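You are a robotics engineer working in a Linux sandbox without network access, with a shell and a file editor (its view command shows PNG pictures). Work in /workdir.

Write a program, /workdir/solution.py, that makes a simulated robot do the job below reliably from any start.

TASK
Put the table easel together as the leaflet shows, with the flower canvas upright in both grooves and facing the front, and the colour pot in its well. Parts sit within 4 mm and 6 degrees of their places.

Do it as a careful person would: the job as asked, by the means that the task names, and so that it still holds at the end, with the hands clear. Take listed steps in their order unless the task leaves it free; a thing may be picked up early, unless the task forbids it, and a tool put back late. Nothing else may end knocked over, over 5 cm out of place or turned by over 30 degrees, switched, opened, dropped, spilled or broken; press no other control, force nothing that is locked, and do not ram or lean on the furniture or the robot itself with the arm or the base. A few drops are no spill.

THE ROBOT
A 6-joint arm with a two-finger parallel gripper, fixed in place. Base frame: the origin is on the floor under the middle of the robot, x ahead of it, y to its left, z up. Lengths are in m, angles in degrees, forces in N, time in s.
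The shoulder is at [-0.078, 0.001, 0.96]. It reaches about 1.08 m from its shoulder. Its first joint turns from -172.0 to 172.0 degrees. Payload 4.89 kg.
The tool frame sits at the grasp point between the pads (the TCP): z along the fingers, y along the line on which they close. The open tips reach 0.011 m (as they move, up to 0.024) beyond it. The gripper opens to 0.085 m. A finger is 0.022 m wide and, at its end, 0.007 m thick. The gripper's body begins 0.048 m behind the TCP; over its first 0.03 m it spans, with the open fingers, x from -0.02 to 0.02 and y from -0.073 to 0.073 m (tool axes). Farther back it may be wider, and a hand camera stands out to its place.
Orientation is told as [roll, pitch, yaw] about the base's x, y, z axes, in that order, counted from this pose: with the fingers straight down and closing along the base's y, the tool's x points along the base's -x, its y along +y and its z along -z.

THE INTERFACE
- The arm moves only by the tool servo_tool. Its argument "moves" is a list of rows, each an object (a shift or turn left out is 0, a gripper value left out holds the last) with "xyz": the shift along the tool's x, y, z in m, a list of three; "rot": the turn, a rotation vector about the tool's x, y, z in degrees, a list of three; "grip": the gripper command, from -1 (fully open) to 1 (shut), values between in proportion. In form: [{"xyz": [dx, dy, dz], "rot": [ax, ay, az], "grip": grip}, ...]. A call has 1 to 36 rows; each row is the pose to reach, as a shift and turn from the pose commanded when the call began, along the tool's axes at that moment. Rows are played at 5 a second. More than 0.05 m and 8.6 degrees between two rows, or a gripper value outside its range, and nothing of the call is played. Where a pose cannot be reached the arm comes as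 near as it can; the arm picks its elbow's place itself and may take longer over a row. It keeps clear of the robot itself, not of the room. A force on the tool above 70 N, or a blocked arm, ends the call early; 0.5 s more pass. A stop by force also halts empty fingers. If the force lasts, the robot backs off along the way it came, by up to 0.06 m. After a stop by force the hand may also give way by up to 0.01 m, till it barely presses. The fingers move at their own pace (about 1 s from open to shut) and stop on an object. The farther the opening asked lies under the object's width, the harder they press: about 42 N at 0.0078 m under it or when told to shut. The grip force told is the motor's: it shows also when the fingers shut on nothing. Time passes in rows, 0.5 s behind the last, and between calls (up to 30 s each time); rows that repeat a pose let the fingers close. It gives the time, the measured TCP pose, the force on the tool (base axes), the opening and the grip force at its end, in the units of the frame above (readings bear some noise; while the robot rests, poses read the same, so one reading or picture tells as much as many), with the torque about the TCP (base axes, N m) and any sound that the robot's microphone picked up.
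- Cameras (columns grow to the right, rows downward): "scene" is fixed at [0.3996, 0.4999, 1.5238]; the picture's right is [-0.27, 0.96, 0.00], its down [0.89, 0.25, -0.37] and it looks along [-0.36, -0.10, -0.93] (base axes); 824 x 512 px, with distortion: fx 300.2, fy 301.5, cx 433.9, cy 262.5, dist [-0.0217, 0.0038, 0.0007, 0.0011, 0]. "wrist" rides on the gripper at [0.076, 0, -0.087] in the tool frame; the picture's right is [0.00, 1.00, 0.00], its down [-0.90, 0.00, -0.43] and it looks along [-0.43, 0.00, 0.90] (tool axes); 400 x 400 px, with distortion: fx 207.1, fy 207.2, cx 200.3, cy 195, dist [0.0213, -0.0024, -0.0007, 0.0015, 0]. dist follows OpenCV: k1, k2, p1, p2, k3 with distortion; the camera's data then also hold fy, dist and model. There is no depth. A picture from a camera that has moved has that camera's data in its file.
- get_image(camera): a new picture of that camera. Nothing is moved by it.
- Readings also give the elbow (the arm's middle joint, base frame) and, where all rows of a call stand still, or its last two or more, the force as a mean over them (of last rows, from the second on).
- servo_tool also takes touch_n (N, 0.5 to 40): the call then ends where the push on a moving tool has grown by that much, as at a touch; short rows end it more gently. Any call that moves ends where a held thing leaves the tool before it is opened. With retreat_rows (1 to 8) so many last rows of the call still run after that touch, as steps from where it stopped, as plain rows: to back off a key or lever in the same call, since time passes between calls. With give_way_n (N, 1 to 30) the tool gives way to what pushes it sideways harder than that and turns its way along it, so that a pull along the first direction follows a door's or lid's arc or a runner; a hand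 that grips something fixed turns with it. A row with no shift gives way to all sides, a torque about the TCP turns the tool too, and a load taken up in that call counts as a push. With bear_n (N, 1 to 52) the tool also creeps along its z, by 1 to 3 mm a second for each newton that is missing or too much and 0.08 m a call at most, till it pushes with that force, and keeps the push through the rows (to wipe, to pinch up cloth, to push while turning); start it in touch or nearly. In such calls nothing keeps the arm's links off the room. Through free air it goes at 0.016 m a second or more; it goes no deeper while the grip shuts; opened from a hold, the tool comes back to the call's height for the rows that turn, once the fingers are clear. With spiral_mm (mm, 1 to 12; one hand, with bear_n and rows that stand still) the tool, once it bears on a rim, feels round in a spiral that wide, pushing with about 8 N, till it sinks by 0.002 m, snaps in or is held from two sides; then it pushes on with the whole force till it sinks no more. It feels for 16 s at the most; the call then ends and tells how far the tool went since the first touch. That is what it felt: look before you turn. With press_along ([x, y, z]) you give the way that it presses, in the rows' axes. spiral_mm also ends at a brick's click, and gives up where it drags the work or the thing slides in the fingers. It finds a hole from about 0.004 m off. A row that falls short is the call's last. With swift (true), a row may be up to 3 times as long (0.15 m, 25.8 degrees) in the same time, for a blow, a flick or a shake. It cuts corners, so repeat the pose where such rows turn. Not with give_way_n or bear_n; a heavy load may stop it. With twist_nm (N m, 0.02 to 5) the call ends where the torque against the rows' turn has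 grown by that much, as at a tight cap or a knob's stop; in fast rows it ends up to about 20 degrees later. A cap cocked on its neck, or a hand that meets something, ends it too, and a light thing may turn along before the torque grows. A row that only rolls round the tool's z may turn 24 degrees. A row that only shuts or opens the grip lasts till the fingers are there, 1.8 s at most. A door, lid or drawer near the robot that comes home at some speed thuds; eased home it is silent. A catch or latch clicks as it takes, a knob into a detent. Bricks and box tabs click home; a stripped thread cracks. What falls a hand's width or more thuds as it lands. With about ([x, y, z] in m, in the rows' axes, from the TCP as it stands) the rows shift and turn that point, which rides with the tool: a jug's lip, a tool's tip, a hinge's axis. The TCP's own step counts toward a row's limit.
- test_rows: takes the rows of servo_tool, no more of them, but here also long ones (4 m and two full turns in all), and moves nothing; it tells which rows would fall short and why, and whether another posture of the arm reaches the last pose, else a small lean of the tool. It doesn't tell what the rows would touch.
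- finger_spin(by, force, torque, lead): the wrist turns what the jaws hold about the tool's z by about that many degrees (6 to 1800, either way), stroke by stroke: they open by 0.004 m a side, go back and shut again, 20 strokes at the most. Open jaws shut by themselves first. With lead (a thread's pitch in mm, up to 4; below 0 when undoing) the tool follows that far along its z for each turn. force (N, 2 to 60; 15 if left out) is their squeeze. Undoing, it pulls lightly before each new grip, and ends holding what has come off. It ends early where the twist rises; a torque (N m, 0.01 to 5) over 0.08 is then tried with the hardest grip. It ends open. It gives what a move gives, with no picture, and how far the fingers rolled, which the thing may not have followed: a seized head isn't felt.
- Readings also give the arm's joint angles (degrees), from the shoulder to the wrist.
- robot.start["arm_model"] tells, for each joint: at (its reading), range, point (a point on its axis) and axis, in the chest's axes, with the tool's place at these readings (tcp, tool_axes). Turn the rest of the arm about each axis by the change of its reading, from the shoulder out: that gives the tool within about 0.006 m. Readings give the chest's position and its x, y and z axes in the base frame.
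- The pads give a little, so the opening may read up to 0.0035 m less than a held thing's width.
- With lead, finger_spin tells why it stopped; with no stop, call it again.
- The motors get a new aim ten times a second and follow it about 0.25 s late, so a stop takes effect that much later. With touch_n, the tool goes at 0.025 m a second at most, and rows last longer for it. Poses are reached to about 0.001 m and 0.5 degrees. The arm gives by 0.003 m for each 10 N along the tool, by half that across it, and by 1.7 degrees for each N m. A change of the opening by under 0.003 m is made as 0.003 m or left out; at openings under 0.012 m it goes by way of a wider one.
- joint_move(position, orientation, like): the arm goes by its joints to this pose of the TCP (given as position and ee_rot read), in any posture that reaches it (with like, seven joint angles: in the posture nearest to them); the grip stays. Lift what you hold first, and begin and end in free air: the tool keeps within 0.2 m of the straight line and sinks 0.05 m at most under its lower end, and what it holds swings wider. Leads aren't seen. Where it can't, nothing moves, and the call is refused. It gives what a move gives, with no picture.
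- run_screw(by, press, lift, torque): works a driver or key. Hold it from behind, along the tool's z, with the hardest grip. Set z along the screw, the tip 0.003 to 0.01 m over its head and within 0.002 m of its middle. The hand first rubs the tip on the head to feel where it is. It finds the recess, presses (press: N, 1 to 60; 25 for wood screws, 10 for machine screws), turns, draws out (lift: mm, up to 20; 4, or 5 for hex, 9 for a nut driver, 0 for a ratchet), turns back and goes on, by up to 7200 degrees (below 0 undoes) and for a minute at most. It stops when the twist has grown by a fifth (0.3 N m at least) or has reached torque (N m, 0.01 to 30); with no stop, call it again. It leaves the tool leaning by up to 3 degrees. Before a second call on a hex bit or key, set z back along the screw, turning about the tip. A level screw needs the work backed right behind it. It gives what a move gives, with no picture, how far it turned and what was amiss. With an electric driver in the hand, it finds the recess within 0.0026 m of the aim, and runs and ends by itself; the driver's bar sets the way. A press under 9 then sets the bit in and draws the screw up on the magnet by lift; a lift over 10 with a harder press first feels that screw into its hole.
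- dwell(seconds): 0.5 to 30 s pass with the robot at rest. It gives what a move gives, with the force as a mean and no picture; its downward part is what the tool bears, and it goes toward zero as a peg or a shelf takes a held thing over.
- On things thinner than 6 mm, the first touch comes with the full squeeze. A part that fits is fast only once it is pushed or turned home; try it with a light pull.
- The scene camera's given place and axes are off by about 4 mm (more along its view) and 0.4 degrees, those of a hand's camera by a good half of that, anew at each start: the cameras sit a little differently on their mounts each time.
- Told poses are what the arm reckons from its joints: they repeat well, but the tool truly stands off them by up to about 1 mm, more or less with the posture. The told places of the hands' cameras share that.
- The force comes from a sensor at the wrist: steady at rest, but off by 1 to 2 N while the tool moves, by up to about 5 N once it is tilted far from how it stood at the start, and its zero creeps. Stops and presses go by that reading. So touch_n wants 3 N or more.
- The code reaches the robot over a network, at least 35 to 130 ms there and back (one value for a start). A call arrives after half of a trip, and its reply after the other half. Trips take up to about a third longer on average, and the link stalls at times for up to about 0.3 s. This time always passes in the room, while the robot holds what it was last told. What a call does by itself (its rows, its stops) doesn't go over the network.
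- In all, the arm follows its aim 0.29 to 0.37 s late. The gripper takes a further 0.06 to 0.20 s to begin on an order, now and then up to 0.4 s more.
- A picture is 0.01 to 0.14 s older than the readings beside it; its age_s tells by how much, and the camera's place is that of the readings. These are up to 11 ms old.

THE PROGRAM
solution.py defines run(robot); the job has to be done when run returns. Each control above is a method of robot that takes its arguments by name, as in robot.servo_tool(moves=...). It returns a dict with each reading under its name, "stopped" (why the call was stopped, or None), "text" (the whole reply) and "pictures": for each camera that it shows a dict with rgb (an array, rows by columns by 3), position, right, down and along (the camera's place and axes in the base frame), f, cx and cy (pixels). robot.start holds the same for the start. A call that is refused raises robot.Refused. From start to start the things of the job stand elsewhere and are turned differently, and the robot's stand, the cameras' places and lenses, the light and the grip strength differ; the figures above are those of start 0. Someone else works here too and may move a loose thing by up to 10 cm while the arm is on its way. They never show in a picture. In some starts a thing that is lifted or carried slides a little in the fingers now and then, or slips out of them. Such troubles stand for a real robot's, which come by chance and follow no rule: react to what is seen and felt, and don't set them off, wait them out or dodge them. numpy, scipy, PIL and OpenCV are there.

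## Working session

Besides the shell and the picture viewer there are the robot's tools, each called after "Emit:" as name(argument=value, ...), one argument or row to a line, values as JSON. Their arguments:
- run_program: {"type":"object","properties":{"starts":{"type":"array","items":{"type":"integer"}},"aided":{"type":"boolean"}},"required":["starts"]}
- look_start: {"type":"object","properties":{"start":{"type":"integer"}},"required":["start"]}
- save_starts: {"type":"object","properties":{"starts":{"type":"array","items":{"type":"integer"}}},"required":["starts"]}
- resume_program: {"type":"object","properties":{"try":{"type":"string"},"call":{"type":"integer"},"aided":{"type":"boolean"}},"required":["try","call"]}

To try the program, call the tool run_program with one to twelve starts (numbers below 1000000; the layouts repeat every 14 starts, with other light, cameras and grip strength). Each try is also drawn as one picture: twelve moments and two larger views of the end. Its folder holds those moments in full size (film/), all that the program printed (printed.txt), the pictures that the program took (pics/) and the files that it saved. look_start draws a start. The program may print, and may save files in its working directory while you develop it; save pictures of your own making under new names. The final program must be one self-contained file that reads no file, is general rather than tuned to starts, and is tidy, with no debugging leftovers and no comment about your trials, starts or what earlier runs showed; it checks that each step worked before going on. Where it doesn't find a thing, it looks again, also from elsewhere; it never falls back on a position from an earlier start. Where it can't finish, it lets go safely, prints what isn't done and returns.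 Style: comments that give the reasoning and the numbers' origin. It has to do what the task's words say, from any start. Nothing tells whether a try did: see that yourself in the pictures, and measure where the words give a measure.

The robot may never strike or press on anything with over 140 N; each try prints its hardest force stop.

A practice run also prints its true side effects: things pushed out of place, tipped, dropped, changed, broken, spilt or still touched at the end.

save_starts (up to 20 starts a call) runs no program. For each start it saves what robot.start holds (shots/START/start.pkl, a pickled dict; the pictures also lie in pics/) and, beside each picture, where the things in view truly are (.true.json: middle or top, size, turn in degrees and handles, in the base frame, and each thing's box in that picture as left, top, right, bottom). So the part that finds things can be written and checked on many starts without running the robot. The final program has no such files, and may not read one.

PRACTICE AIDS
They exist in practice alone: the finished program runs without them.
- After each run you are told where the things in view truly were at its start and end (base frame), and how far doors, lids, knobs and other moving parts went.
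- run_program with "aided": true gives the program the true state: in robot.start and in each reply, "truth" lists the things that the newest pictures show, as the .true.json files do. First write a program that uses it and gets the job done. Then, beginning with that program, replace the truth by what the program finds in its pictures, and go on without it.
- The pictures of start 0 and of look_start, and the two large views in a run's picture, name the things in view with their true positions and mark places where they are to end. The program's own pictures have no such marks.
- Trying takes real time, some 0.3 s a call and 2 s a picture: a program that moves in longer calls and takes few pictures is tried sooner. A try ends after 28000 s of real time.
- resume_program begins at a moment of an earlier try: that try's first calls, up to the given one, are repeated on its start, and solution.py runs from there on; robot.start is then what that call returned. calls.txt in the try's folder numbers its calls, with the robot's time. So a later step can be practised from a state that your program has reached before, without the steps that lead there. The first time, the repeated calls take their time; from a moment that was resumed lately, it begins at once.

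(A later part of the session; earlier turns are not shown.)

```bash
cd /workdir && cat src/d_fit.py src/e_arm.py
```

```text
# ----------------------------------------------------------------------------
# Fine fit: a model's edges are pulled onto the edges in the pictures
# ----------------------------------------------------------------------------

class Edges:
    """A model's visible edge points in one shot, with the picture's edge strength across each."""

    STEP = 0.25  # px between samples

    def __init__(self, shot, shape, pose, others, reach):
        points, tangents = shape.edges(apply(inverse(pose), shot.eye))
        points, tangents = apply(pose, points), tangents @ pose[:3, :3].T
        seen = shot.sees(points, others)
        self.share = seen.mean() if len(seen) else 0.0
        self.points, tangents = points[seen], tangents[seen]
        pixels = shot.project(self.points)
        run = shot.project(self.points + 0.01 * MM * tangents) - pixels
        along = unit(run)
        across = along[:, ::-1] * [1, -1]
        # Points that crowd within a pixel tell no more than one would.
        self.weight = np.minimum(np.linalg.norm(run, axis=1) * shape.spacing / (0.01 * MM) / 2, 1)
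        # How many pixels each point moves across its edge for a metre's shift in the room.
        local, pull = apply(inverse(shot.camera), self.points), across * shot.focal
        self.slope = (np.c_[pull, -(pull * local[:, :2]).sum(1) / local[:, 2]] / local[:, 2:]) @ shot.camera[:3, :3].T
        self.reach = reach
        self.offsets = np.arange(-reach - 1.5, reach + 1.6, self.STEP)
        self.strength = np.zeros((len(pixels), len(self.offsets)))
        if len(pixels):
            line = pixels[:, None] + self.offsets[:, None] * across[:, None]
            colours = sum(cv2.remap(shot.rgb, (line + k * along[:, None]).astype(np.float32), None, cv2.INTER_CUBIC,
                                    borderMode=cv2.BORDER_REPLICATE) for k in (-1, 0, 1)) / 3
            change = np.linalg.norm(ndimage.gaussian_filter1d(colours, 2.0, axis=1, order=1), axis=2) / self.STEP
            # Contrast against the local brightness, so that dark wood counts like pale wood.
            self.strength = change / (colours.mean((1, 2))[:, None] + 60)

    def jacobian(self, pivot):
        """Pixels across the edge for a small shift along and turn about the pivot's axes."""
        axes = pivot[:3, :3]
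        return np.c_[self.slope @ axes, np.cross(self.points - pivot[:3, 3], self.slope) @ axes]

    def nearest(self):
        """For each point the offset of the likeliest picture edge, and how clear that edge is (0 to 1)."""
        strength, inner = self.strength, self.strength[:, 6:-6]
        peak = np.pad(inner * ((inner >= strength[:, 5:-7]) & (inner > strength[:, 7:-5])), ((0, 0), (6, 6)))
        k = (peak * np.exp(-(self.offsets / self.reach) ** 2)).argmax(1).clip(1, len(self.offsets) - 2)
        rows = np.arange(len(k))
        before, top, after = (strength[rows, k + d] for d in (-1, 0, 1))
        between = (0.5 * (before - after) / np.minimum(before - 2 * top + after, -1e-9)).clip(-1, 1)
        # Wood grain and sensor noise stay below a contrast of about 0.015 a pixel.
        return self.offsets[k] + between * self.STEP, ramp(peak[rows, k], 0.015, 0.06)

    def normal_equations(self, jacobian):
        offset, clearness = self.nearest()
        weight = self.weight * clearness / (1 + (offset / (0.4 * self.reach)) ** 2)
        return jacobian.T @ (jacobian * weight[:, None]), jacobian.T @ (weight * offset)

    def support(self, shifts):
        """How much edge the points would lie on after each of these shifts (columns, in px)."""
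        edge = ndimage.gaussian_filter1d(np.minimum(self.strength, 0.12), 2.0, axis=1)
        edge -= edge.mean(1, keepdims=True)
        edge[:, [0, -1]] = 0
        k = np.rint((shifts - self.offsets[0]) / self.STEP).astype(int).clip(0, len(self.offsets) - 1)
        return self.weight @ np.take_along_axis(edge, k, 1)

    def agreement(self):
        """The share of the points that lie on a picture edge."""
        offset, clearness = self.nearest()
        return float(self.weight @ (np.sqrt(clearness) * (np.abs(offset) < 1)) / (self.weight.sum() + 3))


def spread(shift_mm, turn_degrees):
    """How far off a guess may be along and about three axes."""
    return np.r_[np.broadcast_to(shift_mm, 3) * MM, np.radians(np.broadcast_to(turn_degrees, 3))]


def fit(shape, guess, shots, doubt, others=(), pivot=None):
    """The pose near the guess that suits the shots best, and its agreement with each of them.

    The doubt is the guess's spread in the pivot's axes; by default the room's, at the shape's middle.
    """
    pivot = frame(apply(guess, shape.middle)) if pivot is None else pivot

    def moved(step):
        return pivot @ twist(step) @ inverse(pivot) @ guess

    # Random trials first, drawn ever closer round the best one: near edges would trap a plain descent.
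    step, random = np.zeros(6), np.random.default_rng(0)
    for scale in (1.0, 0.4):
        sights = [Edges(shot, shape, moved(step), others, 4 + 10 * scale) for shot in shots]
        jacobians = [sight.jacobian(pivot) for sight in sights]
        best = np.zeros(6)
        for narrowing, count in ((1, 1200), (0.35, 400), (0.12, 200)):
            trials = np.vstack([best, best + random.normal(size=(count, 6)) * doubt * scale * narrowing])
            score = sum(sight.support(jacobian @ trials.T) for sight, jacobian in zip(sights, jacobians))
            best = trials[np.argmax(score - 0.01 * (((step + trials) / doubt) ** 2).sum(1))]
        step += best
    for reach in (2.5, 2, 1.5, 1.5, 1.5):
        # The errors along one edge are alike, so that each point counts only as one with 1.5 px of noise.
        hessian, gradient = np.diag((1.5 / doubt) ** 2), -step * (1.5 / doubt) ** 2
        for shot in shots:
            sight = Edges(shot, shape, moved(step), others, reach)
            h, g = sight.normal_equations(sight.jacobian(pivot))
            hessian, gradient = hessian + h, gradient + g
        step += np.linalg.solve(hessian, gradient)
    return moved(step), [Edges(shot, shape, moved(step), others, 1.5).agreement() for shot in shots]


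def calibrate(shots, mount, shape, pose, others):
    """The camera's true place on the hand and a still thing's pose, from shots taken all round it."""
    doubt = np.r_[spread(4, 0.4), spread(20, (0.05, 0.05, 3))]
    step, pivot = np.zeros(12), frame(pose[:3, 3])
    # Each shot is fitted by itself first, as the mount's error shifts the thing differently in each.
    poses = [fit(shape, pose, [shot], spread(5, (0.3, 0.3, 1.5)), others)[0] for shot in shots]
    sights = [Edges(shot, shape, own, others, 1.5) for shot, own in zip(shots, poses)]
    for round_ in range(6):
        placed = pivot @ twist(step[6:]) @ inverse(pivot) @ pose
        hessian, gradient = np.diag((1.5 / doubt) ** 2), -step * (1.5 / doubt) ** 2
        for k, shot in enumerate(shots):
            sight = sights[k] if round_ == 0 else Edges(shot, shape, placed, others, 2 if round_ < 3 else 1.5)
            jacobian = np.c_[-sight.jacobian(shot.camera), sight.jacobian(pivot)]
            h, g = sight.normal_equations(jacobian)
            if round_ == 0:
                g = g + h[:, 6:] @ untwist(inverse(pivot) @ poses[k] @ inverse(pose) @ pivot)
            hessian, gradient = hessian + h, gradient + g
        step += np.linalg.solve(hessian, gradient)
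        for shot in shots:
            shot.camera = shot.tool @ mount @ twist(step[:6])
    return mount @ twist(step[:6]), pivot @ twist(step[6:]) @ inverse(pivot) @ pose


# ----------------------------------------------------------------------------
# The arm
# ----------------------------------------------------------------------------

DOWN = frame(axes=np.diag([-1.0, 1.0, -1.0]))  # the tool's axes at roll, pitch and yaw 0
FULL_OPENING = 85 * MM
ROWS_PER_CALL = 36


def lean(tool):
    """By how many degrees the fingers point away from straight down."""
    return angle(tool[:3, 2], -Z)


def swing_and_yaw(tool):
    """A tool's axes as a turn about the vertical (degrees), followed by a lean (rotation vector)."""
    plumb = upended(tool, -Z)
    return untwist(tool @ inverse(plumb))[3:], heading(plumb @ DOWN)


def between(a, b, step, step_degrees, yaw_change=None):
    """Evenly spaced tool poses from just after a up to b."""
    (swing_a, yaw_a), (swing_b, yaw_b) = swing_and_yaw(a), swing_and_yaw(b)
    yaw = (yaw_b - yaw_a + 180) % 360 - 180
    if yaw_change is not None:
        yaw += 360 * round((yaw_change - yaw) / 360)
    turned = abs(yaw) + np.degrees(np.linalg.norm(swing_b - swing_a))
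    count = max(1, int(np.ceil(max(apart(a, b) / step, turned / step_degrees) - 1e-6)))
    return [twist(np.r_[a[:3, 3] + t * (b - a)[:3, 3], swing_a + t * (swing_b - swing_a)])
            @ turn(Z, yaw_a + t * yaw) @ DOWN for t in np.arange(1, count + 1) / count]


Posture = collections.namedtuple("Posture", "base elbow roll links")


class Arm:
    """The robot's controls in terms of absolute tool poses."""

    def __init__(self, robot):
        self.robot = robot
        self._read(robot.start)
        self.aim = self.tool
        self.told_mount = inverse(self.tool) @ camera_frame(robot.start["pictures"]["wrist"])
        self.mount = self.told_mount
        # The link lengths, from the joints' axes. The list's third entry is no real joint.
        model = robot.start["arm_model"]
        point, axis = np.array(model["point"]), np.array(model["axis"])
        self.limits = np.array(model["range"], float)
        self.shoulder = point[0] + robot.start["chest position"]
        self.upper, self.fore = (np.linalg.norm(np.cross(axis[1], point[b] - point[a])) for a, b in ((1, 3), (3, 4)))
        self.sideways = abs(axis[1] @ (point[5] - point[0]))
        self.wrist = abs(axis[5] @ (point[6] - point[5]))
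        self.hand_length = abs(axis[6] @ (model["tcp"] - point[5]))

    def _read(self, reply):
        axes = Rotation.from_euler("xyz", reply["ee_rot"], degrees=True).as_matrix()
        self.tool = frame(reply["position"], axes) @ DOWN
        self.gap, self.force = reply["finger_gap"], np.array(reply["wrist_force"])

    def posture(self, tool):
        """The joints (degrees) with the elbow up and points along the wrist, or None if out of reach."""
        pointing = tool[:3, 2]
        wrist = tool[:3, 3] - self.hand_length * pointing
        out = wrist - self.shoulder
        if np.hypot(*out[:2]) < 2 * self.sideways:
            return None
        base = np.arctan2(out[1], out[0]) - np.arcsin(self.sideways / np.hypot(*out[:2]))
        ahead = np.array([np.cos(base), np.sin(base), 0])
        left = np.cross(Z, ahead)
        dip = np.arctan2(-pointing[2], pointing @ ahead)
        across = np.sin(dip) * ahead + np.cos(dip) * Z
        inner = wrist - self.wrist * across
        far, high = (inner - self.shoulder) @ ahead, (inner - self.shoulder)[2]
        cosine = (far ** 2 + high ** 2 - self.upper ** 2 - self.fore ** 2) / (2 * self.upper * self.fore)
        elbow = np.arccos(np.clip(cosine, -1, 1))
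        upper = np.arctan2(far, high) - np.arctan2(self.fore * np.sin(elbow), self.upper + self.fore * np.cos(elbow))
        roll = np.arctan2(np.cross(-across, tool[:3, 0]) @ pointing, -across @ tool[:3, 0])
        joints = np.degrees([base, upper, 0, elbow, upper + elbow + np.pi / 2 - dip, np.arccos(pointing @ left), roll])
        # Some degrees are kept in hand at each limit, and more where the arm would lose a freedom.
        spare = np.array([5, 5, -1, 12, 5, 20, 4])
        if (joints < self.limits[:, 0] + spare).any() or (joints > self.limits[:, 1] - spare).any() or joints[5] < 25:
            return None
        if joints[1] < -12:  # leaning further back, the arm meets its own stand
            return None
        forearm = inner - self.sideways * left
        back = np.sin(upper + elbow) * ahead + np.cos(upper + elbow) * Z
        links = [wrist, wrist + 0.05 * pointing, inner, forearm] + [forearm - d * back for d in (0.07, 0.14, 0.21)]
        return Posture(joints[0], joints[3], joints[6], np.array(links))

    def play(self, poses, **options):
        """Goes through the poses, a row each. Returns why the robot stopped early, or None."""
        for first in range(0, len(poses), ROWS_PER_CALL):
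            batch = poses[first:first + ROWS_PER_CALL]
            steps = [untwist(inverse(self.aim) @ pose) for pose in batch]
            reply = self.robot.servo_tool(
                moves=[{"xyz": s[:3].tolist(), "rot": np.degrees(s[3:]).tolist()} for s in steps], **options)
            self._read(reply)
            self._track_aim([self.aim] + batch, reply, options)
            if reply["stopped"]:
                return reply["stopped"]
            if "bear_n" not in options and apart(self.tool, batch[-1]) > 8 * MM:
                return "the arm fell short"
        return None

    def _track_aim(self, poses, reply, options):
        """Rows count from the commanded pose. Keeping track of it spares each move the last one's error."""
        if "on the row's line" in reply["text"] and set(options) == {"touch_n"}:
            line = [pose for a, b in zip(poses, poses[1:]) for pose in between(a, b, 0.2 * MM, 1)]
            self.aim = min(line, key=lambda pose: apart(pose, self.tool))
        elif reply["stopped"] or set(options) - {"touch_n"} or "now the measured" in reply["text"]:
            self.aim = self.tool
        else:
            error = untwist(inverse(poses[-1]) @ self.tool)
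            astray = np.linalg.norm(error[:3]) > 4 * MM or np.linalg.norm(error[3:]) > np.radians(2)
            self.aim = poses[-1] @ twist(error * (1 if astray else 0.1))

    def glide(self, target, step=20 * MM):
        """A straight move; the last row is repeated so that the arm has settled when it ends."""
        return self.play(between(self.aim, target, step, 6) + [target])

    def creep(self, target, touch, step=4 * MM):
        """A slow straight move that ends at a touch of that many newtons."""
        return self.play(between(self.aim, target, step, 1.5), touch_n=touch)

    def grip(self, opening):
        command = float(np.clip(1 - 2 * opening / FULL_OPENING, -1, 1))
        self._read(self.robot.servo_tool(moves=[{"grip": command}]))

    def rest(self):
        self._read(self.robot.dwell(seconds=0.5))

    def shoot(self):
        picture = self.robot.get_image(camera="wrist")["pictures"]["wrist"]
        # The camera's axes are told more finely than the tool's angles.
        tool = frame(self.tool[:3, 3], (camera_frame(picture) @ inverse(self.told_mount))[:3, :3])
        return Shot(picture, tool @ self.mount, tool, self.gap)

    def scene(self):
        picture = self.robot.get_image(camera="scene")["pictures"]["scene"]
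        return Shot(picture, camera_frame(picture))
```

```bash
cd /workdir && cat src/f_parts.py src/g_room.py src/h_find.py src/h_plan.py
```

```text
# ----------------------------------------------------------------------------
# The loose parts: how each is held and where it goes
# ----------------------------------------------------------------------------

Grasp = collections.namedtuple("Grasp", "cost tool width skew")  # tool: the tool's pose in the part's frame


def pinches(width, spots, tilts, depths, flips=(0,), skews=(0,), closing=0, cost=0):
    """Grasps from the part's top that close along its y axis, turned by `closing` about its z.

    The hand tilts about the closing line, and its tips reach a depth (mm) past a spot (mm).
    A skewed hand leans across the closing line too: it reaches farther, but holds the part by its edges.
    The first spot, depth and flip are the best ones.
    """
    return [Grasp(cost + 0.7 * ((i + 1) // 2) + 0.8 * j + 0.3 * k + abs(skew) / 5,
                  frame(np.array(spot) * MM) @ turn(Z, closing) @ turn(X, skew) @ turn(Y, tilt) @ turn(Z, flip)
                  @ DOWN @ shift(z=depth * MM - fingertip(width * MM)), width * MM, skew)
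            for (i, spot), (j, depth), (k, flip), tilt, skew
            in itertools.product(enumerate(spots), enumerate(depths), enumerate(flips), tilts, skews)]


@dataclasses.dataclass(eq=False)
class Part:
    name: str
    shape: Shape
    material: str
    rests: list      # which of its axes may point up while it lies loose
    spins: int       # how many turns about its z look alike; 24 stands for a round part
    grasps: list
    seat: np.ndarray  # its place on the finished easel, in the foot's frame
    entry: float     # how far above the seat it first meets its holes, groove or well
    side: int = 0    # -1 or 1 for the left or the right post and its knob
    pose: np.ndarray = None  # as last seen; None while it is lost or in the hand
    seated: bool = False


def make_kit():
    """The loose parts in the leaflet's order."""
    leans, any_tilt, skews = range(-45, 46, 15), range(-120, 121, 15), (0, 12, -12, 18, -18, 26, -26)

    def post(side):
        return Part("post", POST, "beech", [X], 24, pinches(12, [(0, 0, 148)], any_tilt, (16, 8, 3, -2, -5)),
                    shift(side * PITCH, 0, 6 * MM), 30 * MM, side)

    def knob(side):
        spots = [(0, 0, 10), (5, 0, 10), (-5, 0, 10)]
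        return Part("knob", KNOB, "red", [Z, X], 24, pinches(24, spots, any_tilt, (6, 3, 0)),
                    shift(side * PITCH, 0, 162 * MM), 14 * MM, side)

    def along(height):
        return [(x, 0, height) for x in (0, 18, -18, 36, -36, 50, -50)]

    # The ledge goes on pinched by its well: held by its rails, the camera would come down on a post.
    by_well = pinches(40, [(0, -40.5, 9)], [0], [3], (0, 180), closing=-90)
    by_rails = pinches(28, along(14)[1:], leans, (6, 3), (0, 180), skews, cost=3)
    ledge = Part("ledge", LEDGE, "walnut", [Z], 1, by_well + by_rails, shift(z=36 * MM), 140 * MM)
    canvas = Part("canvas", CANVAS, "canvas", [Z], 1, pinches(12, along(74), leans, (14, 6), (0, 180)),
                  shift(z=50 * MM), 6 * MM)
    bar = Part("clamp bar", BAR, "walnut", [Z], 2, pinches(28, along(12), leans, (9, 6, 3), skews=skews),
               shift(z=134 * MM), 36 * MM)
    pot = Part("colour pot", POT, "pot", [Z, X], 24, pinches(31, [(0, 0, 20)], any_tilt, (6, 3, 0)),
               ledge.seat @ frame(WELL), 7.5 * MM)
    return [post(1), post(-1), ledge, canvas, bar, knob(1), knob(-1), pot]


# ----------------------------------------------------------------------------
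# What stands where, and how the hand gets round it
# ----------------------------------------------------------------------------

TRAVEL_MARGIN = 18 * MM  # kept free round the hand and its load on the way, as the arm rounds corners
FLOOR_MARGIN = 1.5 * MM  # fingertips may come this near to the board or the table
LINK_RADIUS = 55 * MM    # the wrist's housings and the forearm


class Room:
    def __init__(self, arm):
        self.arm = arm
        self.board = None
        self.holders = {}  # shape: pose, for the foot and the two stands
        self.parts = make_kit()
        self.load = None   # what the hand carries: (shape, pose in the tool frame)

    def set_board(self, board):
        self.board = board
        self.holders[POST_STAND] = board @ POST_STAND_ON_BOARD
        self.holders[CANVAS_STAND] = board @ CANVAS_STAND_ON_BOARD

    def part(self, shape, side=0):
        return next(part for part in self.parts if part.shape is shape and part.side == side)

    def place(self, part):
        """Where the part belongs on the finished easel."""
        return self.holders[FOOT] @ part.seat

    @contextlib.contextmanager
    def built_up_to(self, part):
        """The room as it will be when this part's turn has come."""
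        earlier = {other: other.pose for other in self.parts[:self.parts.index(part)] if not other.seated}
        for other in earlier:
            other.pose = self.place(other)
        try:
            yield
        finally:
            for other, pose in earlier.items():
                other.pose = pose

    def things(self, *without):
        """The holders and the parts whose places are known, as (shape, pose)."""
        return ([(shape, pose) for shape, pose in self.holders.items() if shape not in without]
                + [(part.shape, part.pose) for part in self.parts if part.pose is not None and part not in without])

    def floor_gap(self, points):
        local = apply(inverse(self.board), points)
        return np.minimum(BOARD.distance(local), TABLE.distance(local)).min()

    def gap(self, points, *without):
        """The least distance from the points to anything but the floor, up to 0.1 m."""
        least = min(0.1, BACKGROUND.distance(apply(inverse(self.board), points)).min())
        for shape, pose in self.things(*without):
            local = apply(inverse(pose), points)
            local = local[((local - shape.middle) ** 2).sum(1) < (shape.radius + max(least, 0)) ** 2]
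            if len(local):
                least = min(least, shape.distance(local).min())
        return least

    def in_sight(self, eye, points, *without):
        """The share of the points that nothing hides from the eye."""
        hidden = [shape.hides(apply(inverse(pose), points), apply(inverse(pose), eye), -0.7 * MM)
                  for shape, pose in self.things(*without)]
        return 1 - np.any(hidden, axis=0).mean()

    def reachable(self, tool):
        """The posture for this tool pose, if there is one that keeps the wrist off everything."""
        posture = self.arm.posture(tool)
        if posture is None or min(self.gap(posture.links), self.floor_gap(posture.links)) < LINK_RADIUS + 10 * MM:
            return None
        return posture

    def body(self, tool):
        """Points all over the hand, opened and loaded as it is now."""
        points = hand(self.arm.gap)[1].skin
        if self.load is not None:
            points = np.vstack([points, apply(self.load[1], self.load[0].skin)])
        return apply(tool, points)

    def clearance(self, tool):
        points = self.body(tool)
        return min(self.gap(points), self.floor_gap(points))

    def raised(self, tool, height):
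        """The tool lifted to the height, and drawn in toward the shoulder as far as the reach demands."""
        if height <= tool[2, 3]:
            return tool
        inward = unit((self.arm.shoulder - tool[:3, 3]) * [1, 1, 0])
        for pull in np.arange(0, 0.16, 0.01):
            lifted = frame((height - tool[2, 3]) * Z + pull * inward) @ tool
            if self.arm.posture(lifted):
                break
        return lifted

    def route(self, start, end, lowest=None):
        """Rows from start to end over the lowest arch that is free, or None."""
        postures = [self.arm.posture(start), self.arm.posture(end)]
        # The wrist can't roll right round, which decides the way that the hand turns.
        yaw_change = None if None in postures else np.diff([p.base - p.roll for p in postures])[0]
        near_start, near_end = (min(TRAVEL_MARGIN, self.clearance(tool)) - 2 * MM for tool in (start, end))
        step = 30 * MM if self.load else 45 * MM
        lowest = lowest or min(start[2, 3], end[2, 3])
        for height in np.arange(lowest, self.board[2, 3] + 0.48, 0.02):
            up, over = self.raised(start, height), self.raised(end, height)
            middle = between(up, over, step, 7.5, yaw_change)
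            short = apart(start, end) < 40 * MM and len(middle) < 4
            legs = [(middle, min(near_start, near_end) if short else TRAVEL_MARGIN - 2 * MM)]
            legs = [(between(start, up, step, 7.5), near_start)] * (up is not start) + legs
            legs += [(between(over, end, step, 7.5), near_end)] * (over is not end)
            if all(self.reachable(tool) and self.clearance(tool) >= margin for rows, margin in legs for tool in rows):
                # A repeated row at each corner lets the lagging arm catch up.
                return [tool for rows, _ in legs for tool in rows + rows[-1:]]
        return None

    def travel(self, tool, **options):
        # On longer ways the load passes over a thing as tall as the pot, should someone have put one there.
        here = self.arm.aim
        sag = here[2, 3] - self.body(here)[:, 2].min()
        lowest = max(min(here[2, 3], tool[2, 3]), self.board[2, 3] + 50 * MM + sag)
        rows = self.route(here, tool, lowest if apart(here, tool) > 60 * MM else None)
        if rows is None:
            raise Trouble("found no free way for the hand")
        stopped = self.arm.play(rows, **options)
        if stopped:
            raise Trouble(stopped)

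    def viewpoints(self, target, distance, yaw, slant):
        """Free tool poses that show the target just beyond the fingertips, those most like the wish first.

        The yaw is the bearing of the view.
        """
        # The part of the picture that the fingers leave free lies 13 degrees off the tool's axis.
        spot = self.arm.mount[:3, 3] + turn(Y, -13)[:3, 2] * distance
        changes = itertools.product(range(-180, 180, 15), (-15, 0, 15, 30, 45), (0, 0.05, 0.1))
        for swing, tilt, back in sorted(changes, key=lambda c: abs(c[0]) / 3 + abs(c[1] - slant) + 400 * c[2]):
            tool = frame(target) @ turn(Z, yaw + swing) @ turn(Y, -tilt) @ DOWN @ frame(-spot - back * Z)
            if self.reachable(tool) and self.clearance(tool) > TRAVEL_MARGIN + 10 * MM:
                yield tool


# ----------------------------------------------------------------------------
# Finding parts in pictures
# ----------------------------------------------------------------------------

Sighting = collections.namedtuple("Sighting", "score pose")
CONVINCING = 0.4  # for the share of the edges that show, times the share of the outline with the right colour


class Finder:
    def __init__(self, room, white_point):
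        self.room, self.white_point = room, white_point

    def colour(self, part, shot):
        if part.material not in shot.masks:
            shot.masks[part.material] = likeness(shot, self.white_point, part.material)
        return shot.masks[part.material]

    def showing(self, part, pose, shots, share=0.4):
        """Those shots in which the part would show at this pose."""
        points, others = apply(pose, part.shape.core), self.room.things(part)
        return [shot for shot in shots if shot.sees(points, others).mean() > share]

    def judge(self, part, guess, shots, doubt, pivot=None, in_front=False):
        """Fits the part near the guess, and scores how well its edges and its colour agree."""
        shots, others = (shots, []) if in_front else (self.showing(part, guess, shots), self.room.things(part))
        if not shots:
            return Sighting(0.0, guess)
        pose, agreement = fit(part.shape, guess, shots, doubt, others, pivot)
        points = apply(pose, part.shape.core)
        fills = [shot.sample(self.colour(part, shot), points[None])[0][seen].mean() if seen.any() else 0
                 for shot in shots for seen in [shot.sees(points, others)]]
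        note("judge", part.name, np.array(agreement) * 100, np.array(fills) * 100, err(part.shape, pose))
        return Sighting(np.mean(agreement) * min(fills), pose)

    def lay(self, part, rough):
        """The part at rest on the board or the table, near this rough pose, and how far off that may be."""
        shape, board = part.shape, self.room.board
        axis, middle = rough[:3, 2], apply(rough, shape.middle)
        pose = frame(middle, upended(rough, Z if axis[2] > 0.7 else axis * [1, 1, 0])[:3, :3]) @ frame(-shape.middle)
        pose = shift(z=board[2, 3] - apply(pose, shape.corners)[:, 2].min()) @ pose
        share = (BOARD.distance(apply(inverse(board) @ pose, shape.core) * [1, 1, 0] - 4 * MM * Z) < 0).mean()
        if 0 < share < 0.7:
            return shift(z=-3 * MM) @ pose, spread((5, 5, 3), (4, 4, 6))  # astride the board's edge
        tilt = 1.2 if shape is POST else 0.3  # the posts are loose in their stand
        return shift(z=0 if share else BOARD.boxes[0, 2, 0]) @ pose, spread((5, 5, 0.7), (tilt, tilt, 6))

    def confirm(self, part, rough, shots):
        guess, doubt = self.lay(part, rough)
        return self.judge(part, guess, shots, doubt)

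    def homes(self, part):
        """The places where the part stands upright in its stand."""
        if part.shape is POST:
            return [self.room.holders[POST_STAND] @ shift(side * 35 * MM) for side in (1, -1)]
        return [self.room.holders[CANVAS_STAND]] if part.shape is CANVAS else []

    def search(self, part, shots, centre, half_x, half_y):
        """The convincing sightings of the part in this stretch of the table, however it rests; the best first."""
        board, others = self.room.board, self.room.things(part)
        found = [self.confirm(part, home, shots) for home in self.homes(part)]
        for up in () if any(sighting.score > CONVINCING for sighting in found) else part.rests:
            rest = part.shape.resting(up)
            height = apply(rest, part.shape.corners)[:, 2].max()
            level = max(height / 2, height - 15 * MM)
            chart = Chart(frame(centre * [1, 1, 0] + (board[2, 3] + level - 3 * MM) * Z, board[:3, :3]),
                          half_x, half_y, 2.5 * MM)
            values, count = chart.paint(shots, lambda shot: self.colour(part, shot), others)
            local = apply(inverse(board), chart.points)
            known = (count > 0) & (BACKGROUND.distance(local) > -10 * MM) & (local[..., 1] > TABLE.boxes[0, 1, 0])

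            def footprint(points):
                return np.any([part.shape.distance(apply(inverse(rest), points + z * Z)) < 0
                               for z in np.linspace(2 * MM, height - 2 * MM, 3)], axis=0)

            upright = abs(up @ Z) > 0.9
            yaws = [0] if upright and part.spins > 2 else range(0, 360, 6 if part.shape.radius > 0.05 else 30)
            score, yaw = chart.match(values, known, footprint, part.shape.radius, 10 * MM, yaws)
            for value, place in chart.peaks(score, yaw, 2, 0.02):
                for flip in ((0,) if upright else (0, 180)) if value > 0.2 else ():
                    found.append(self.confirm(part, place @ turn(Z, flip) @ rest, shots))
        return sorted((s for s in found if s.score > CONVINCING), key=lambda sighting: -sighting.score)

    def painted(self, pose, shots):
        """The share of the canvas's front that is brightly coloured, were it at this pose; None if unseen."""
        face = Chart(pose @ shift(0, -6 * MM, 45 * MM) @ turn(X, 90), 50 * MM, 35 * MM, 2 * MM)
        shares = []
        for shot in shots:
            seen = shot.sees(face.points, self.room.things(self.room.part(CANVAS)))
            if seen.mean() > 0.4 and angle(shot.eye - face.pose[:3, 3], face.pose[:3, 2]) < 72:
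                colours = shot.sample(shot.log, face.points)[seen]
                tints = colours - colours.mean(1, keepdims=True)
                shares.append((np.linalg.norm(tints - np.median(tints, axis=0), axis=1) > 0.1).mean())
        return max(shares, default=None)


# ----------------------------------------------------------------------------
# Choosing grasps
# ----------------------------------------------------------------------------

MAX_LEAN = 50        # degrees; further over, the hand's body comes too near the table
STANDOFF = 55 * MM   # the fingers come in and leave along their own axis for this far

Hold = collections.namedtuple("Hold", "cost grasp tool opening")
Transfer = collections.namedtuple("Transfer", "cost take put")


class Planner:
    def __init__(self, room):
        self.room = room

    def leeway(self, part, tool, grasp, opening, rise):
        """The hand's least clearance while it comes in open, and while it carries the part `rise` upward."""
        room, least = self.room, np.inf
        stations = [(tool @ shift(z=-back), opening) for back in np.linspace(0, STANDOFF, 4)]
        stations += [(shift(z=up) @ tool, grasp.width) for up in np.linspace(0, rise, 2 + int(rise / 0.03))]
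        for station, width in stations:
            points = apply(station, hand(width)[1].skin)
            if room.floor_gap(points) < FLOOR_MARGIN or not room.reachable(station):
                return 0.0
            least = min(least, room.gap(points, part))
            if least < 1 * MM:
                break
        return least

    def hold(self, part, grasp, pose, rise, spare, limit=np.inf):
        """The best way to have the hand in this grasp with the part at this pose, or None.

        `spare` lists by how much the fingers might open beyond the part's width, the most first.
        """
        options = []
        for spin in np.arange(part.spins) * 360 / part.spins:
            tool = pose @ turn(Z, spin) @ grasp.tool
            posture = lean(tool) < MAX_LEAN and abs(tool[2, 1]) < 0.45 and self.room.arm.posture(tool)
            if posture:
                # Upright is best, with the tips level, the wrist's roll near its middle and the elbow well bent.
                cost = ((lean(tool) / 25) ** 2 + 8 * abs(tool[2, 1]) + (posture.roll / 150) ** 2
                        + 2 * ramp(posture.elbow, 35, 14))
                options += [(cost + 0.7 * k, tool, grasp.width + extra) for k, extra in enumerate(spare)]
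        best = None
        for cost, tool, opening in sorted(options, key=lambda option: option[0]):
            if cost >= limit:
                break
            leeway = self.leeway(part, tool, grasp, opening, rise)
            cost += 5 * ramp(leeway, 7 * MM, 1 * MM)
            if leeway >= 1 * MM and cost < limit:
                best, limit = Hold(cost, grasp, tool, opening), cost
        return best

    def take(self, part, grasp, pose, limit=np.inf):
        return self.hold(part, grasp, pose, 40 * MM, (26 * MM, 12 * MM), limit)

    def put(self, part, grasp, pose, rise, limit=np.inf):
        return self.hold(part, grasp, pose, rise + 15 * MM, (14 * MM, 8 * MM), limit)

    def transfer(self, part, start, goal, rise, grasps, limit=np.inf):
        """The best of the grasps for taking the part from the start to the goal, or None."""
        best = None

        def least_cost(grasp):
            return grasp.cost + (lean(goal @ grasp.tool) / 25) ** 2

        for grasp in sorted(grasps, key=least_cost):
            take = least_cost(grasp) < limit and self.take(part, grasp, start, limit - least_cost(grasp))
            put = take and self.put(part, grasp, goal, rise, limit - grasp.cost - take.cost)
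            if put:
                limit = grasp.cost + take.cost + put.cost
                best = Transfer(limit, take, put)
        return best

    def direct(self, part, start, limit=np.inf):
        """The best way from the start straight to the part's seat, once its turn has come."""
        with self.room.built_up_to(part):
            return self.transfer(part, start, self.room.place(part), part.entry,
                                 [grasp for grasp in part.grasps if not grasp.skew], limit)

    def press(self, part):
        """A hold in which the shut fingertips, or their lower edge, rest on the middle of the part's top."""
        top = shift(z=part.shape.corners[:, 2].max())
        holds = [self.hold(part, Grasp(0, top @ turn(Y, tilt) @ DOWN @ shift(edge, 0, -fingertip(0)), 0, 0),
                           part.pose, 20 * MM, [0]) for tilt, edge in ((0, 0), (15, 10 * MM), (30, 10 * MM))]
        return next(filter(None, holds), None)

    def free_places(self, part):
        """For each free spot in the board's front half, the part's possible resting poses there."""
        room, middle = self.room, apply(part.pose, part.shape.middle)
        spots = [room.board @ shift(x, y) for x in np.arange(-0.25, 0.26, 0.05) for y in (-0.05, -0.09, -0.01)]
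        # Best is a short way off, toward the robot.
        wish = 0.8 * middle + 0.2 * room.arm.shoulder
        for spot in sorted(spots, key=lambda spot: np.hypot(*(spot[:3, 3] - wish)[:2])):
            poses = [spot @ shift(z=3 * MM) @ turn(Z, yaw) @ part.shape.resting(up) for up in part.rests
                     for yaw in ([0] if up is Z and part.spins > 2 else range(0, 360, 30))]
            yield [pose for pose in poses if room.gap(apply(pose, part.shape.skin), part) > 25 * MM
                   and (np.abs(apply(inverse(room.board) @ pose, part.shape.corners)[:, :2]) < (0.32, 0.14)).all()]

    def stopover(self, part):
        """A transfer to a place from which a second grasp gets the part to its seat, or None."""
        firsts = [grasp for grasp in part.grasps if self.take(part, grasp, part.pose)]
        for poses in self.free_places(part) if firsts else ():
            best, limit = None, np.inf
            for pose in poses:
                first = self.transfer(part, part.pose, pose, 0, firsts, limit)
                second = first and self.direct(part, pose, limit - first.cost)
                if second:
                    best, limit = first, first.cost + second.cost
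            if best:
                return best
        return None
```

```bash
cd /workdir && cat src/i_look.py src/j_hand.py src/k_job.py
```

```text
# ----------------------------------------------------------------------------
# Looking about with the hand camera
# ----------------------------------------------------------------------------

# Views of the whole table, as (x, y, bearing) in the board's frame. The later sweeps look into what the first one hides.
SWEEPS = [[(-0.27, 0.02, 90), (0, 0.02, 90), (0.24, 0.02, 90)],
          [(0.3, 0.08, 30), (0.05, 0.12, 0), (-0.1, 0.12, 180), (-0.35, 0.08, 150)],
          [(-0.45, 0.1, 90), (-0.15, 0.15, -90), (0.1, 0.15, -90), (0.4, -0.05, 0)]]
# Views all round the foot, as (distance, bearing, slant). They tell a shifted camera from a turned one.
CALIBRATION_VIEWS = [(0.17, 90, 0), (0.2, 0, 15), (0.33, -90, 0), (0.17, -90, -15), (0.2, 180, 0), (0.25, 90, 30)]
NEARBY = 0.14  # someone may move a thing by 0.1 m


class Lookout:
    """Keeps the room's model true to what the cameras show."""

    def __init__(self, arm, room):
        self.arm, self.room = arm, room
        self.finder = None

    def look(self, target, distance, bearing, slant=0, part=None):
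        """A shot of the target; with a part, from where little hides that part. The bearing counts on the board."""
        room = self.room
        tools = list(itertools.islice(room.viewpoints(target, distance, heading(room.board) + bearing, slant),
                                      40 if part else 3))
        if part:
            points = apply(part.pose, part.shape.core)
            tools.sort(key=lambda tool: -min(0.8, room.in_sight(apply(tool, self.arm.mount[:3, 3]), points, part)))
        for tool in tools[:3]:
            if room.route(self.arm.aim, tool):
                room.travel(tool)
                return self.arm.shoot()
        raise Trouble("found no place to look from")

    def survey(self, sweep):
        return [self.look(apply(self.room.board, [x, y, 0]), 0.42, bearing) for x, y, bearing in sweep]

    def first_glances(self):
        """Shots that might show the board: from where the arm stands, then from higher up and to either side."""
        arm = self.arm
        shots = [arm.scene(), arm.shoot()]
        yield shots
        high = shift(z=0.15) @ arm.aim
        for swing in (0, -30, -60, 30, 60):
            tool = frame(arm.shoulder) @ turn(Z, swing) @ frame(-arm.shoulder) @ high
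            if arm.posture(tool) and not arm.glide(tool):
                shots += [arm.scene(), arm.shoot()]
                yield shots

    def find_board(self):
        """Measures the board and its three holders, and returns the shots that show them."""
        room = self.room
        for shots in self.first_glances():
            for _ in range(2):
                score, room.board = guess_board(shots)
                if score < 0.35:
                    break
                # Till the kit has been found, the hand keeps above its tallest part.
                room.holders = {Shape([slab(400, -200, 200, 0, 190)], spacing=500): room.board}
                shots = self.survey(SWEEPS[0])
                room.board, agreement = fit(BOARD, guess_board(shots)[1], shots, spread((8, 8, 4), (0.1, 0.1, 2)))
                foot, seen = fit(FOOT, room.board @ FOOT_ON_BOARD, shots, spread((5, 5, 1), (0.1, 0.1, 2)))
                note("board", score, np.array(agreement) * 100, np.array(seen) * 100, err(FOOT, foot))
                if np.mean(agreement) > 0.6 and np.mean(seen) > 0.5:
                    room.holders = {FOOT: foot}
                    room.set_board(room.board)
                    self.finder = Finder(room, board_colour(shots, room.board))
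                    return shots
        raise Trouble("the work board with the easel's foot is not to be seen")

    def take_stock(self):
        """Finds the board and all the parts, and calibrates the hand camera on the foot."""
        room, arm = self.room, self.arm
        shots = self.find_board()
        for part in room.parts:
            found = self.finder.search(part, shots, room.board[:3, 3] + 0.05 * room.board[:3, 1], 0.55, 0.26)
            part.pose = found[0].pose if found else None
        top = apply(room.holders[FOOT], 36 * MM * Z)
        shots += [self.look(top, *view) for view in CALIBRATION_VIEWS]
        arm.mount, room.holders[FOOT] = calibrate(shots, arm.mount, FOOT, room.holders[FOOT], room.things(FOOT))
        note("calibrated", untwist(inverse(arm.told_mount) @ arm.mount) * 1000, err(FOOT, room.holders[FOOT]))
        level = shift(z=room.holders[FOOT][2, 3] - room.board[2, 3]) @ room.board
        room.set_board(fit(BOARD, level, shots[:3], spread((4, 4, 0.1), (0.05, 0.05, 0.5)))[0])
        note("board", untwist(room.board) * 1000)
        self.refresh(shots[:3])

    def refresh(self, shots, *without):
        """Follows up the loose parts that ought to show in the shots."""
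        for part in self.room.parts:
            if part.pose is not None and not part.seated and part not in without:
                clear = self.finder.showing(part, part.pose, shots, 0.8)
                found = clear and self.nearby(part, clear)
                if found:
                    part.pose = found.pose

    def nearby(self, part, shots):
        """A sighting of the part where it was last seen, or else not far from there, or None."""
        sighting = self.finder.confirm(part, part.pose, shots)
        if sighting.score > CONVINCING:
            return sighting
        reach = NEARBY + part.shape.radius
        found = self.finder.search(part, shots, apply(part.pose, part.shape.middle), reach, reach)
        return found[0] if found else None

    def leads(self, part):
        """Places where the part may be: where it was last seen, then wherever new surveys show its like."""
        if part.pose is not None:
            yield part.pose
        for sweep in SWEEPS:
            shots, board = self.survey(sweep), self.room.board
            self.refresh(shots, part)
            for sighting in self.finder.search(part, shots, board[:3, 3] + 0.05 * board[:3, 1], 0.6, 0.28)[:2]:
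                yield sighting.pose

    def locate(self, part):
        """Measures a loose part from two sides, and returns these shots."""
        for part.pose in self.leads(part):
            for _ in range(2):
                middle = apply(part.pose, part.shape.middle)
                bearing = np.degrees(np.arctan2(*(middle - self.arm.shoulder)[1::-1])) - heading(self.room.board)
                shots = [self.look(middle, 0.18 + part.shape.radius, bearing + swing, 15, part) for swing in (-40, 40)]
                sighting = self.nearby(part, shots)
                if sighting is None:
                    break
                part.pose = sighting.pose
                if np.linalg.norm(apply(part.pose, part.shape.middle) - middle) < 30 * MM:
                    self.refresh(shots, part)
                    return shots
        part.pose = None
        raise Trouble(f"the {part.name} is not to be found")

    def measure_seated(self, part, shots):
        """Fits a part that has been set on the easel, allowing for the play that it has there."""
        if part.shape is POST:
            # It rocks about the middle of its socket.
            guess = upended(self.room.place(part) @ shift(z=SOCKET_DEPTH / 2), part.pose[:3, 2])
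            return self.finder.judge(part, guess @ shift(z=-SOCKET_DEPTH / 2), shots,
                                     spread((0.3, 0.3, 2), (1, 1, 0.01)), guess)
        guess = upended(shift(z=self.room.place(part)[2, 3] - part.pose[2, 3]) @ part.pose, Z)
        tilt = 4 if part.spins > 2 else 0.5  # a knob or the pot might sit cocked
        return self.finder.judge(part, guess, shots, spread((2, 1.5, 3), (tilt, tilt, 1.5)))

    def inspect(self):
        """Measures the easel from two sides. Returns the parts on it that are not in their places, and the shots."""
        room = self.room
        middle = apply(room.holders[FOOT], [0, 0, 0.115])
        shots = [self.look(middle, 0.25, bearing, 45) for bearing in (55, 125)]
        foot, agreement = fit(FOOT, room.holders[FOOT], shots, spread((2, 2, 0.05), (0.01, 0.01, 0.7)),
                              room.things(FOOT))
        note("foot", np.array(agreement) * 100, err(FOOT, foot))
        moved = foot @ inverse(room.holders[FOOT])
        room.holders[FOOT] = foot
        amiss = []
        for part in room.parts:
            if part.seated:
                part.pose = moved @ part.pose
                sighting = self.measure_seated(part, shots)
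                part.pose = sighting.pose
                if sighting.score < 0.6 * CONVINCING or not in_place(part, room.place(part)):
                    amiss.append(part)
        return amiss, shots


def in_place(part, place):
    """Whether the part is within the task's 4 mm and 6 degrees, less what the measuring may be off by."""
    error = inverse(place) @ part.pose
    off = np.linalg.norm(apply(error, part.shape.middle) - part.shape.middle)
    turned = abs((heading(error) + 180 / part.spins) % (360 / part.spins) - 180 / part.spins) if part.spins <= 2 else 0
    note("in place?", part.name, (apply(error, part.shape.middle) - part.shape.middle) * 1000, angle(error[:3, 2], Z), turned)
    return off < 3 * MM and max(angle(error[:3, 2], Z), turned) < 5


# ----------------------------------------------------------------------------
# Taking, fitting and letting go
# ----------------------------------------------------------------------------

HOVER = 9 * MM   # above the first contact, where the hold is measured for the last time
FINE = 0.8 * MM  # the arm stops 0.3 s late; with rows this short that adds 3 N to a touch
COARSE = 4 * MM
TOUCH = 3.5      # N; a knob that is pushed on a rim with 8 N tips in the fingers
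PRESS = 32       # N, to send a knob home; its fit takes about 14 N
# Sideways offsets to try when a part lands on a rim. The holes catch what is within 1.1 mm of their middle.
POKES = sorted((np.array([i + j % 2 / 2, j * 0.87, 0]) * 1.6 * MM for i in range(-3, 3) for j in range(-2, 3)),
               key=np.linalg.norm)[:19]


class Handler:
    def __init__(self, arm, room, lookout):
        self.arm, self.room, self.lookout = arm, room, lookout
        self.held = None     # the part in the fingers
        self.taken = None    # the hold that it was taken with
        self.trusted = None  # its pose in the tool frame, as grasped or as found after it last slid

    @property
    def in_hand(self):
        return self.room.load[1]

    def carried(self):
        """The held part's pose in the room."""
        return self.arm.tool @ self.in_hand

    def gripping(self):
        return self.held is not None and self.arm.gap > self.taken.grasp.width - 5 * MM

    def last_look(self, part, shots):
        """From the standoff: makes sure that nobody has moved the part, and measures it once more."""
        finder, shot = self.lookout.finder, self.arm.shoot()
        if not finder.showing(part, part.pose, [shot]):
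            return part.pose
        sighting = finder.confirm(part, part.pose, [shot])
        drift = np.linalg.norm(apply(sighting.pose, part.shape.middle) - apply(part.pose, part.shape.middle))
        if sighting.score < 0.6 * CONVINCING or drift > 5 * MM:
            raise Trouble(f"the {part.name} is no longer where it was")
        return finder.confirm(part, part.pose, shots + [shot]).pose

    def grasp(self, part, hold, shots):
        arm, room = self.arm, self.room
        arm.grip(hold.opening)
        room.travel(hold.tool @ shift(z=-STANDOFF))
        pose = part.pose if part.seated else self.last_look(part, shots)
        tool, part.pose = pose @ inverse(part.pose) @ hold.tool, pose
        arm.glide(tool @ shift(z=-STANDOFF), COARSE)
        if arm.creep(tool, 5) and apart(arm.tool, tool) > 2 * MM:
            raise Trouble(f"the fingers met something on their way to the {part.name}")
        arm.grip(0)
        # The pads give, and a skewed hand spans the part's edges.
        if not -3.5 * MM < arm.gap - hold.grasp.width < (7 if hold.grasp.skew else 2.5) * MM:
            arm.grip(hold.opening)
            raise Trouble(f"the fingers did not get the {part.name}")
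        # Closing centres the part between the pads, but does not make up for where the hand fell short.
        self.trusted = frame(apply(inverse(arm.tool), tool[:3, 3]) * [1, 0, 1]) @ inverse(hold.grasp.tool)
        self.held, self.taken, room.load = part, hold._replace(tool=arm.tool), (part.shape, self.trusted)
        part.pose, part.seated = None, False

    def lift(self):
        """Straight up, till the load is out of whatever it stood in."""
        arm, room = self.arm, self.room
        rise = 25 * MM
        while rise < 0.18 and room.reachable(shift(z=rise + 10 * MM) @ arm.aim):
            if room.gap(apply(shift(z=rise) @ self.carried(), self.held.shape.skin)) > 10 * MM:
                break
            rise += 10 * MM
        if arm.creep(shift(z=rise) @ arm.aim, 10):
            raise Trouble(f"the {self.held.name} did not come up")

    def check_hold(self):
        """Measures how the part sits in the fingers, as it may have slid."""
        part, grasp = self.held, self.taken.grasp
        if not self.gripping():
            raise Trouble(f"the {part.name} slipped out of the fingers")
        shot = self.arm.shoot()
        pivot = shot.tool @ shift(z=fingertip(grasp.width) - 8 * MM)
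        # One view tells distance only to 2 mm, so the grasp is trusted unless the picture speaks against it.
        # Flat pads leave the part free only to slide between them and to swing about the closing line.
        firm, loose = (self.lookout.finder.judge(part, shot.tool @ self.trusted, [shot], doubt, pivot, in_front=True)
                       for doubt in (spread((0.5, 0.3, 0.7), (0.3, 0.5, 0.5)),
                                     spread((3, 0.7, 5), (0.7 + abs(grasp.skew) / 2, 5, 3 if part.shape is LEDGE else 0.7))))
        pull = untwist(inverse(pivot) @ firm.pose @ inverse(self.trusted) @ inverse(shot.tool) @ pivot)
        slid = loose.score > firm.score + 0.08 or np.linalg.norm(pull[:3]) > 1.5 * MM
        sighting = loose if slid else firm
        note("hold", "SLID" * int(slid), np.array([firm.score, loose.score]) * 100, *[untwist(inverse(shot.tool) @ s.pose @ grasp.tool) * ([1000] * 3 + [57.3] * 3) for s in (firm, loose)])
        if sighting.score < 0.6 * CONVINCING:
            raise Trouble(f"the {part.name} does not sit in the fingers as it should")
        self.room.load = (part.shape, inverse(shot.tool) @ sighting.pose)
        if slid:
            self.trusted = self.in_hand

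    def release(self, opening):
        """Opens the fingers and draws them back."""
        self.held.pose = self.carried()
        self.arm.grip(max(opening, self.arm.gap + 6 * MM))
        self.held, self.room.load = None, None
        self.back_off()

    def back_off(self):
        self.arm.creep(self.arm.aim @ shift(z=-STANDOFF), 15, 5 * MM)

    def set_down(self, put):
        """Stands the held part on the board, away from its seat."""
        arm, part = self.arm, self.held
        self.check_hold()
        tool = put.tool @ inverse(put.grasp.tool) @ inverse(self.in_hand)
        self.room.travel(shift(z=25 * MM) @ tool)
        rows = between(arm.aim, shift(z=5 * MM) @ tool, COARSE, 1)
        if not arm.play(rows + between(rows[-1], shift(z=-15 * MM) @ tool, FINE, 1), touch_n=TOUCH):
            raise Trouble(f"the {part.name} did not come down on the board")
        self.release(put.opening)

    def target(self, part):
        """The part's seat, going by the parts that it rests on as they were measured."""
        room, place = self.room, self.room.place(part)
        if part.shape is POT:
            return frame(apply(room.part(LEDGE).pose, WELL), place[:3, :3])
        if part.shape in (CANVAS, BAR):
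            # The canvas has to line up with the ledge's groove, and the bar's groove with the canvas's top.
            under, top = (room.part(LEDGE), 17 * MM) if part.shape is CANVAS else (room.part(CANVAS), 87 * MM)
            offset = inverse(place) @ under.pose @ shift(z=top)
            return place @ shift(y=offset[1, 3]) @ turn(Z, heading(offset))
        return place

    def way_in(self, part):
        """The part's poses, close together, from the hover to a little below its seat."""
        seat = self.target(part)

        def above(height):
            return shift(z=height) @ seat

        def top(side):
            return apply(self.room.part(POST, side).pose, POST_LENGTH * Z)

        # The posts rock in their sockets: their tops are met where they are, and then drawn upright.
        if part.shape in (LEDGE, BAR):
            # Held askew, the part catches the tops one after the other, however far apart they are.
            askew = turn(Z, np.degrees(np.arctan2(*(top(1) - top(-1))[1::-1]))) @ turn(Y, 2.5)
            drop, mouth = 2 * PITCH * np.sin(np.radians(2.5)), part.shape.rims[0, 2]

            def over(side, depth):
                return frame(top(side) - depth * Z) @ askew @ shift(-side * PITCH, 0, -mouth)

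            legs = [(over(1, -HOVER), FINE), (over(1, 4 * MM), FINE), (over(-1, 4 * MM - drop), FINE),
                    (over(-1, 3 * MM), FINE), (above(part.entry - 22 * MM), 2 * MM), (above(10 * MM), COARSE)]
        elif part.shape is KNOB:
            legs = [(frame(top(part.side) + height * Z, seat[:3, :3]), FINE) for height in (HOVER, -5 * MM)]
            legs.append((above(5 * MM), FINE))
        else:
            legs = [(above(part.entry + HOVER), FINE), (above(max(part.entry - 4 * MM, 6 * MM)), FINE),
                    (above(5 * MM), 2 * MM)]
        legs.append((above(-8 * MM), FINE))
        return [legs[0][0]] + [pose for (a, _), (b, step) in zip(legs, legs[1:]) for pose in line(a, b, step)]

    def spin(self, part, put):
        """Which of the part's look-alike turns the planned hold has it in."""
        return turn(Z, heading(inverse(self.room.place(part)) @ put.tool @ inverse(put.grasp.tool)))

    def carry(self, part, put):
        """Takes the held part to the hover above its seat."""
        self.lift()
        self.check_hold()
        hover = self.way_in(part)[0] @ self.spin(part, put) @ inverse(self.in_hand)
        self.room.travel(shift(z=10 * MM) @ hover)
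        self.arm.glide(hover)

    def insert(self, part, put):
        """Lowers the held part into its seat by feel. Where it lands on a rim, it tries a little to the side."""
        arm = self.arm
        way = [pose @ self.spin(part, put) for pose in self.way_in(part)]

        def descend(poke, touch):
            """Returns how far above its seat the part came to rest."""
            aside, level = frame(self.room.holders[FOOT][:3, :3] @ poke), self.carried()[2, 3]
            rows = [aside @ pose @ inverse(self.in_hand) for pose in way if pose[2, 3] < level + FINE / 2]
            if rows:
                arm.play(between(arm.aim, rows[0], FINE, 1) + rows[1:], touch_n=touch)
            if not self.gripping():
                raise Trouble(f"the {part.name} slipped out of the fingers")
            note("poke", poke * 1000, "height", (self.carried()[2, 3] - self.target(part)[2, 3]) * 1000, arm.force)
            return self.carried()[2, 3] - self.target(part)[2, 3]

        for poke in [y * MM * Y for y in (0, 1, -1, 2, -2, 3, -3)] if part.shape is CANVAS else POKES:
            self.check_hold()
            height = descend(poke, TOUCH)
            if height < -6 * MM:
                raise Trouble(f"the {part.name} met nothing at its seat")
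            # A knob goes on freely for 4 mm and then sticks; everything else slides home by its weight.
            if height < (part.entry - 2.5 * MM if part.shape is KNOB else 3 * MM):
                if part.shape is KNOB:
                    descend(0 * poke, 7)
                self.release(put.opening)
                part.seated = True
                return
            arm.glide(shift(z=5 * MM) @ arm.aim)
        raise Trouble(f"the {part.name} would not go into its seat")

    def press_home(self, hold):
        """Presses a knob down from its top, as it would slide in the fingers before it is home."""
        arm = self.arm
        arm.grip(0)
        self.room.travel(shift(z=20 * MM) @ hold.tool)
        arm.creep(shift(z=-8 * MM) @ hold.tool, TOUCH, 1.5 * MM)
        top = arm.tool
        arm.creep(shift(z=-26 * MM) @ arm.aim, PRESS, FINE)
        note("pressed", (top[2, 3] - arm.tool[2, 3]) * 1000, (arm.tool[2, 3] - hold.tool[2, 3]) * 1000)
        arm.glide(shift(z=30 * MM) @ hold.tool, 10 * MM)

    def recover(self):
        """After trouble: empties the hand and draws it clear. What is still held goes back, feeling its way."""
        arm, room = self.arm, self.room
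        if self.gripping():
            with contextlib.suppress(Trouble):
                self.lift()
                room.travel(shift(z=self.held.entry * (self.held.shape is POST) + 25 * MM) @ self.taken.tool, touch_n=6)
                arm.creep(shift(z=-3 * MM) @ self.taken.tool, TOUCH, 2 * MM)
            self.release(self.taken.opening)
        else:
            self.held, room.load = None, None
            if room.clearance(arm.aim) < TRAVEL_MARGIN:
                self.back_off()


# ----------------------------------------------------------------------------
# The job
# ----------------------------------------------------------------------------

ATTEMPTS = 3  # for each part


class Job:
    def __init__(self, robot):
        self.arm = Arm(robot)
        self.room = Room(self.arm)
        self.lookout = Lookout(self.arm, self.room)
        self.planner = Planner(self.room)
        self.handler = Handler(self.arm, self.room, self.lookout)

    def mount(self, part):
        """Takes the part to its seat, by way of a free spot on the board if one grasp can't do it."""
        handler = self.handler
        for _ in range(3):
            self.arm.grip(FULL_OPENING)
            shots = self.lookout.locate(part)
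            if part.shape is CANVAS:
                note("painted", self.lookout.finder.painted(part.pose, shots), self.lookout.finder.painted(part.pose @ turn(Z, 180), shots))
            transfer = self.planner.direct(part, part.pose)
            if transfer:
                note("direct", transfer.cost, lean(transfer.take.tool), lean(transfer.put.tool))
                handler.grasp(part, transfer.take, shots)
                handler.carry(part, transfer.put)
                handler.insert(part, transfer.put)
                if part.shape is KNOB:
                    handler.press_home(self.planner.press(part))
                return
            transfer = self.planner.stopover(part)
            if transfer is None:
                break
            note("stopover", transfer.cost, lean(transfer.take.tool), lean(transfer.put.tool), transfer.take.grasp.skew)
            handler.grasp(part, transfer.take, shots)
            handler.lift()
            handler.set_down(transfer.put)
        raise Trouble(f"no grasp gets the {part.name} to its seat")

    def run(self):
        self.lookout.take_stock()
        for part in self.room.parts:
            for _ in range(ATTEMPTS):
                note("=====", part.name, part.side)
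                try:
                    self.mount(part)
                    self.arm.grip(FULL_OPENING)
                    amiss, shots = self.lookout.inspect()
                    if amiss:
                        print("amiss:", [p.name for p in amiss])
                    break
                except Trouble as trouble:
                    print(f"{part.name}: {trouble}")
                    self.handler.recover()
            else:
                return


def run(robot):
    Job(robot).run()
```

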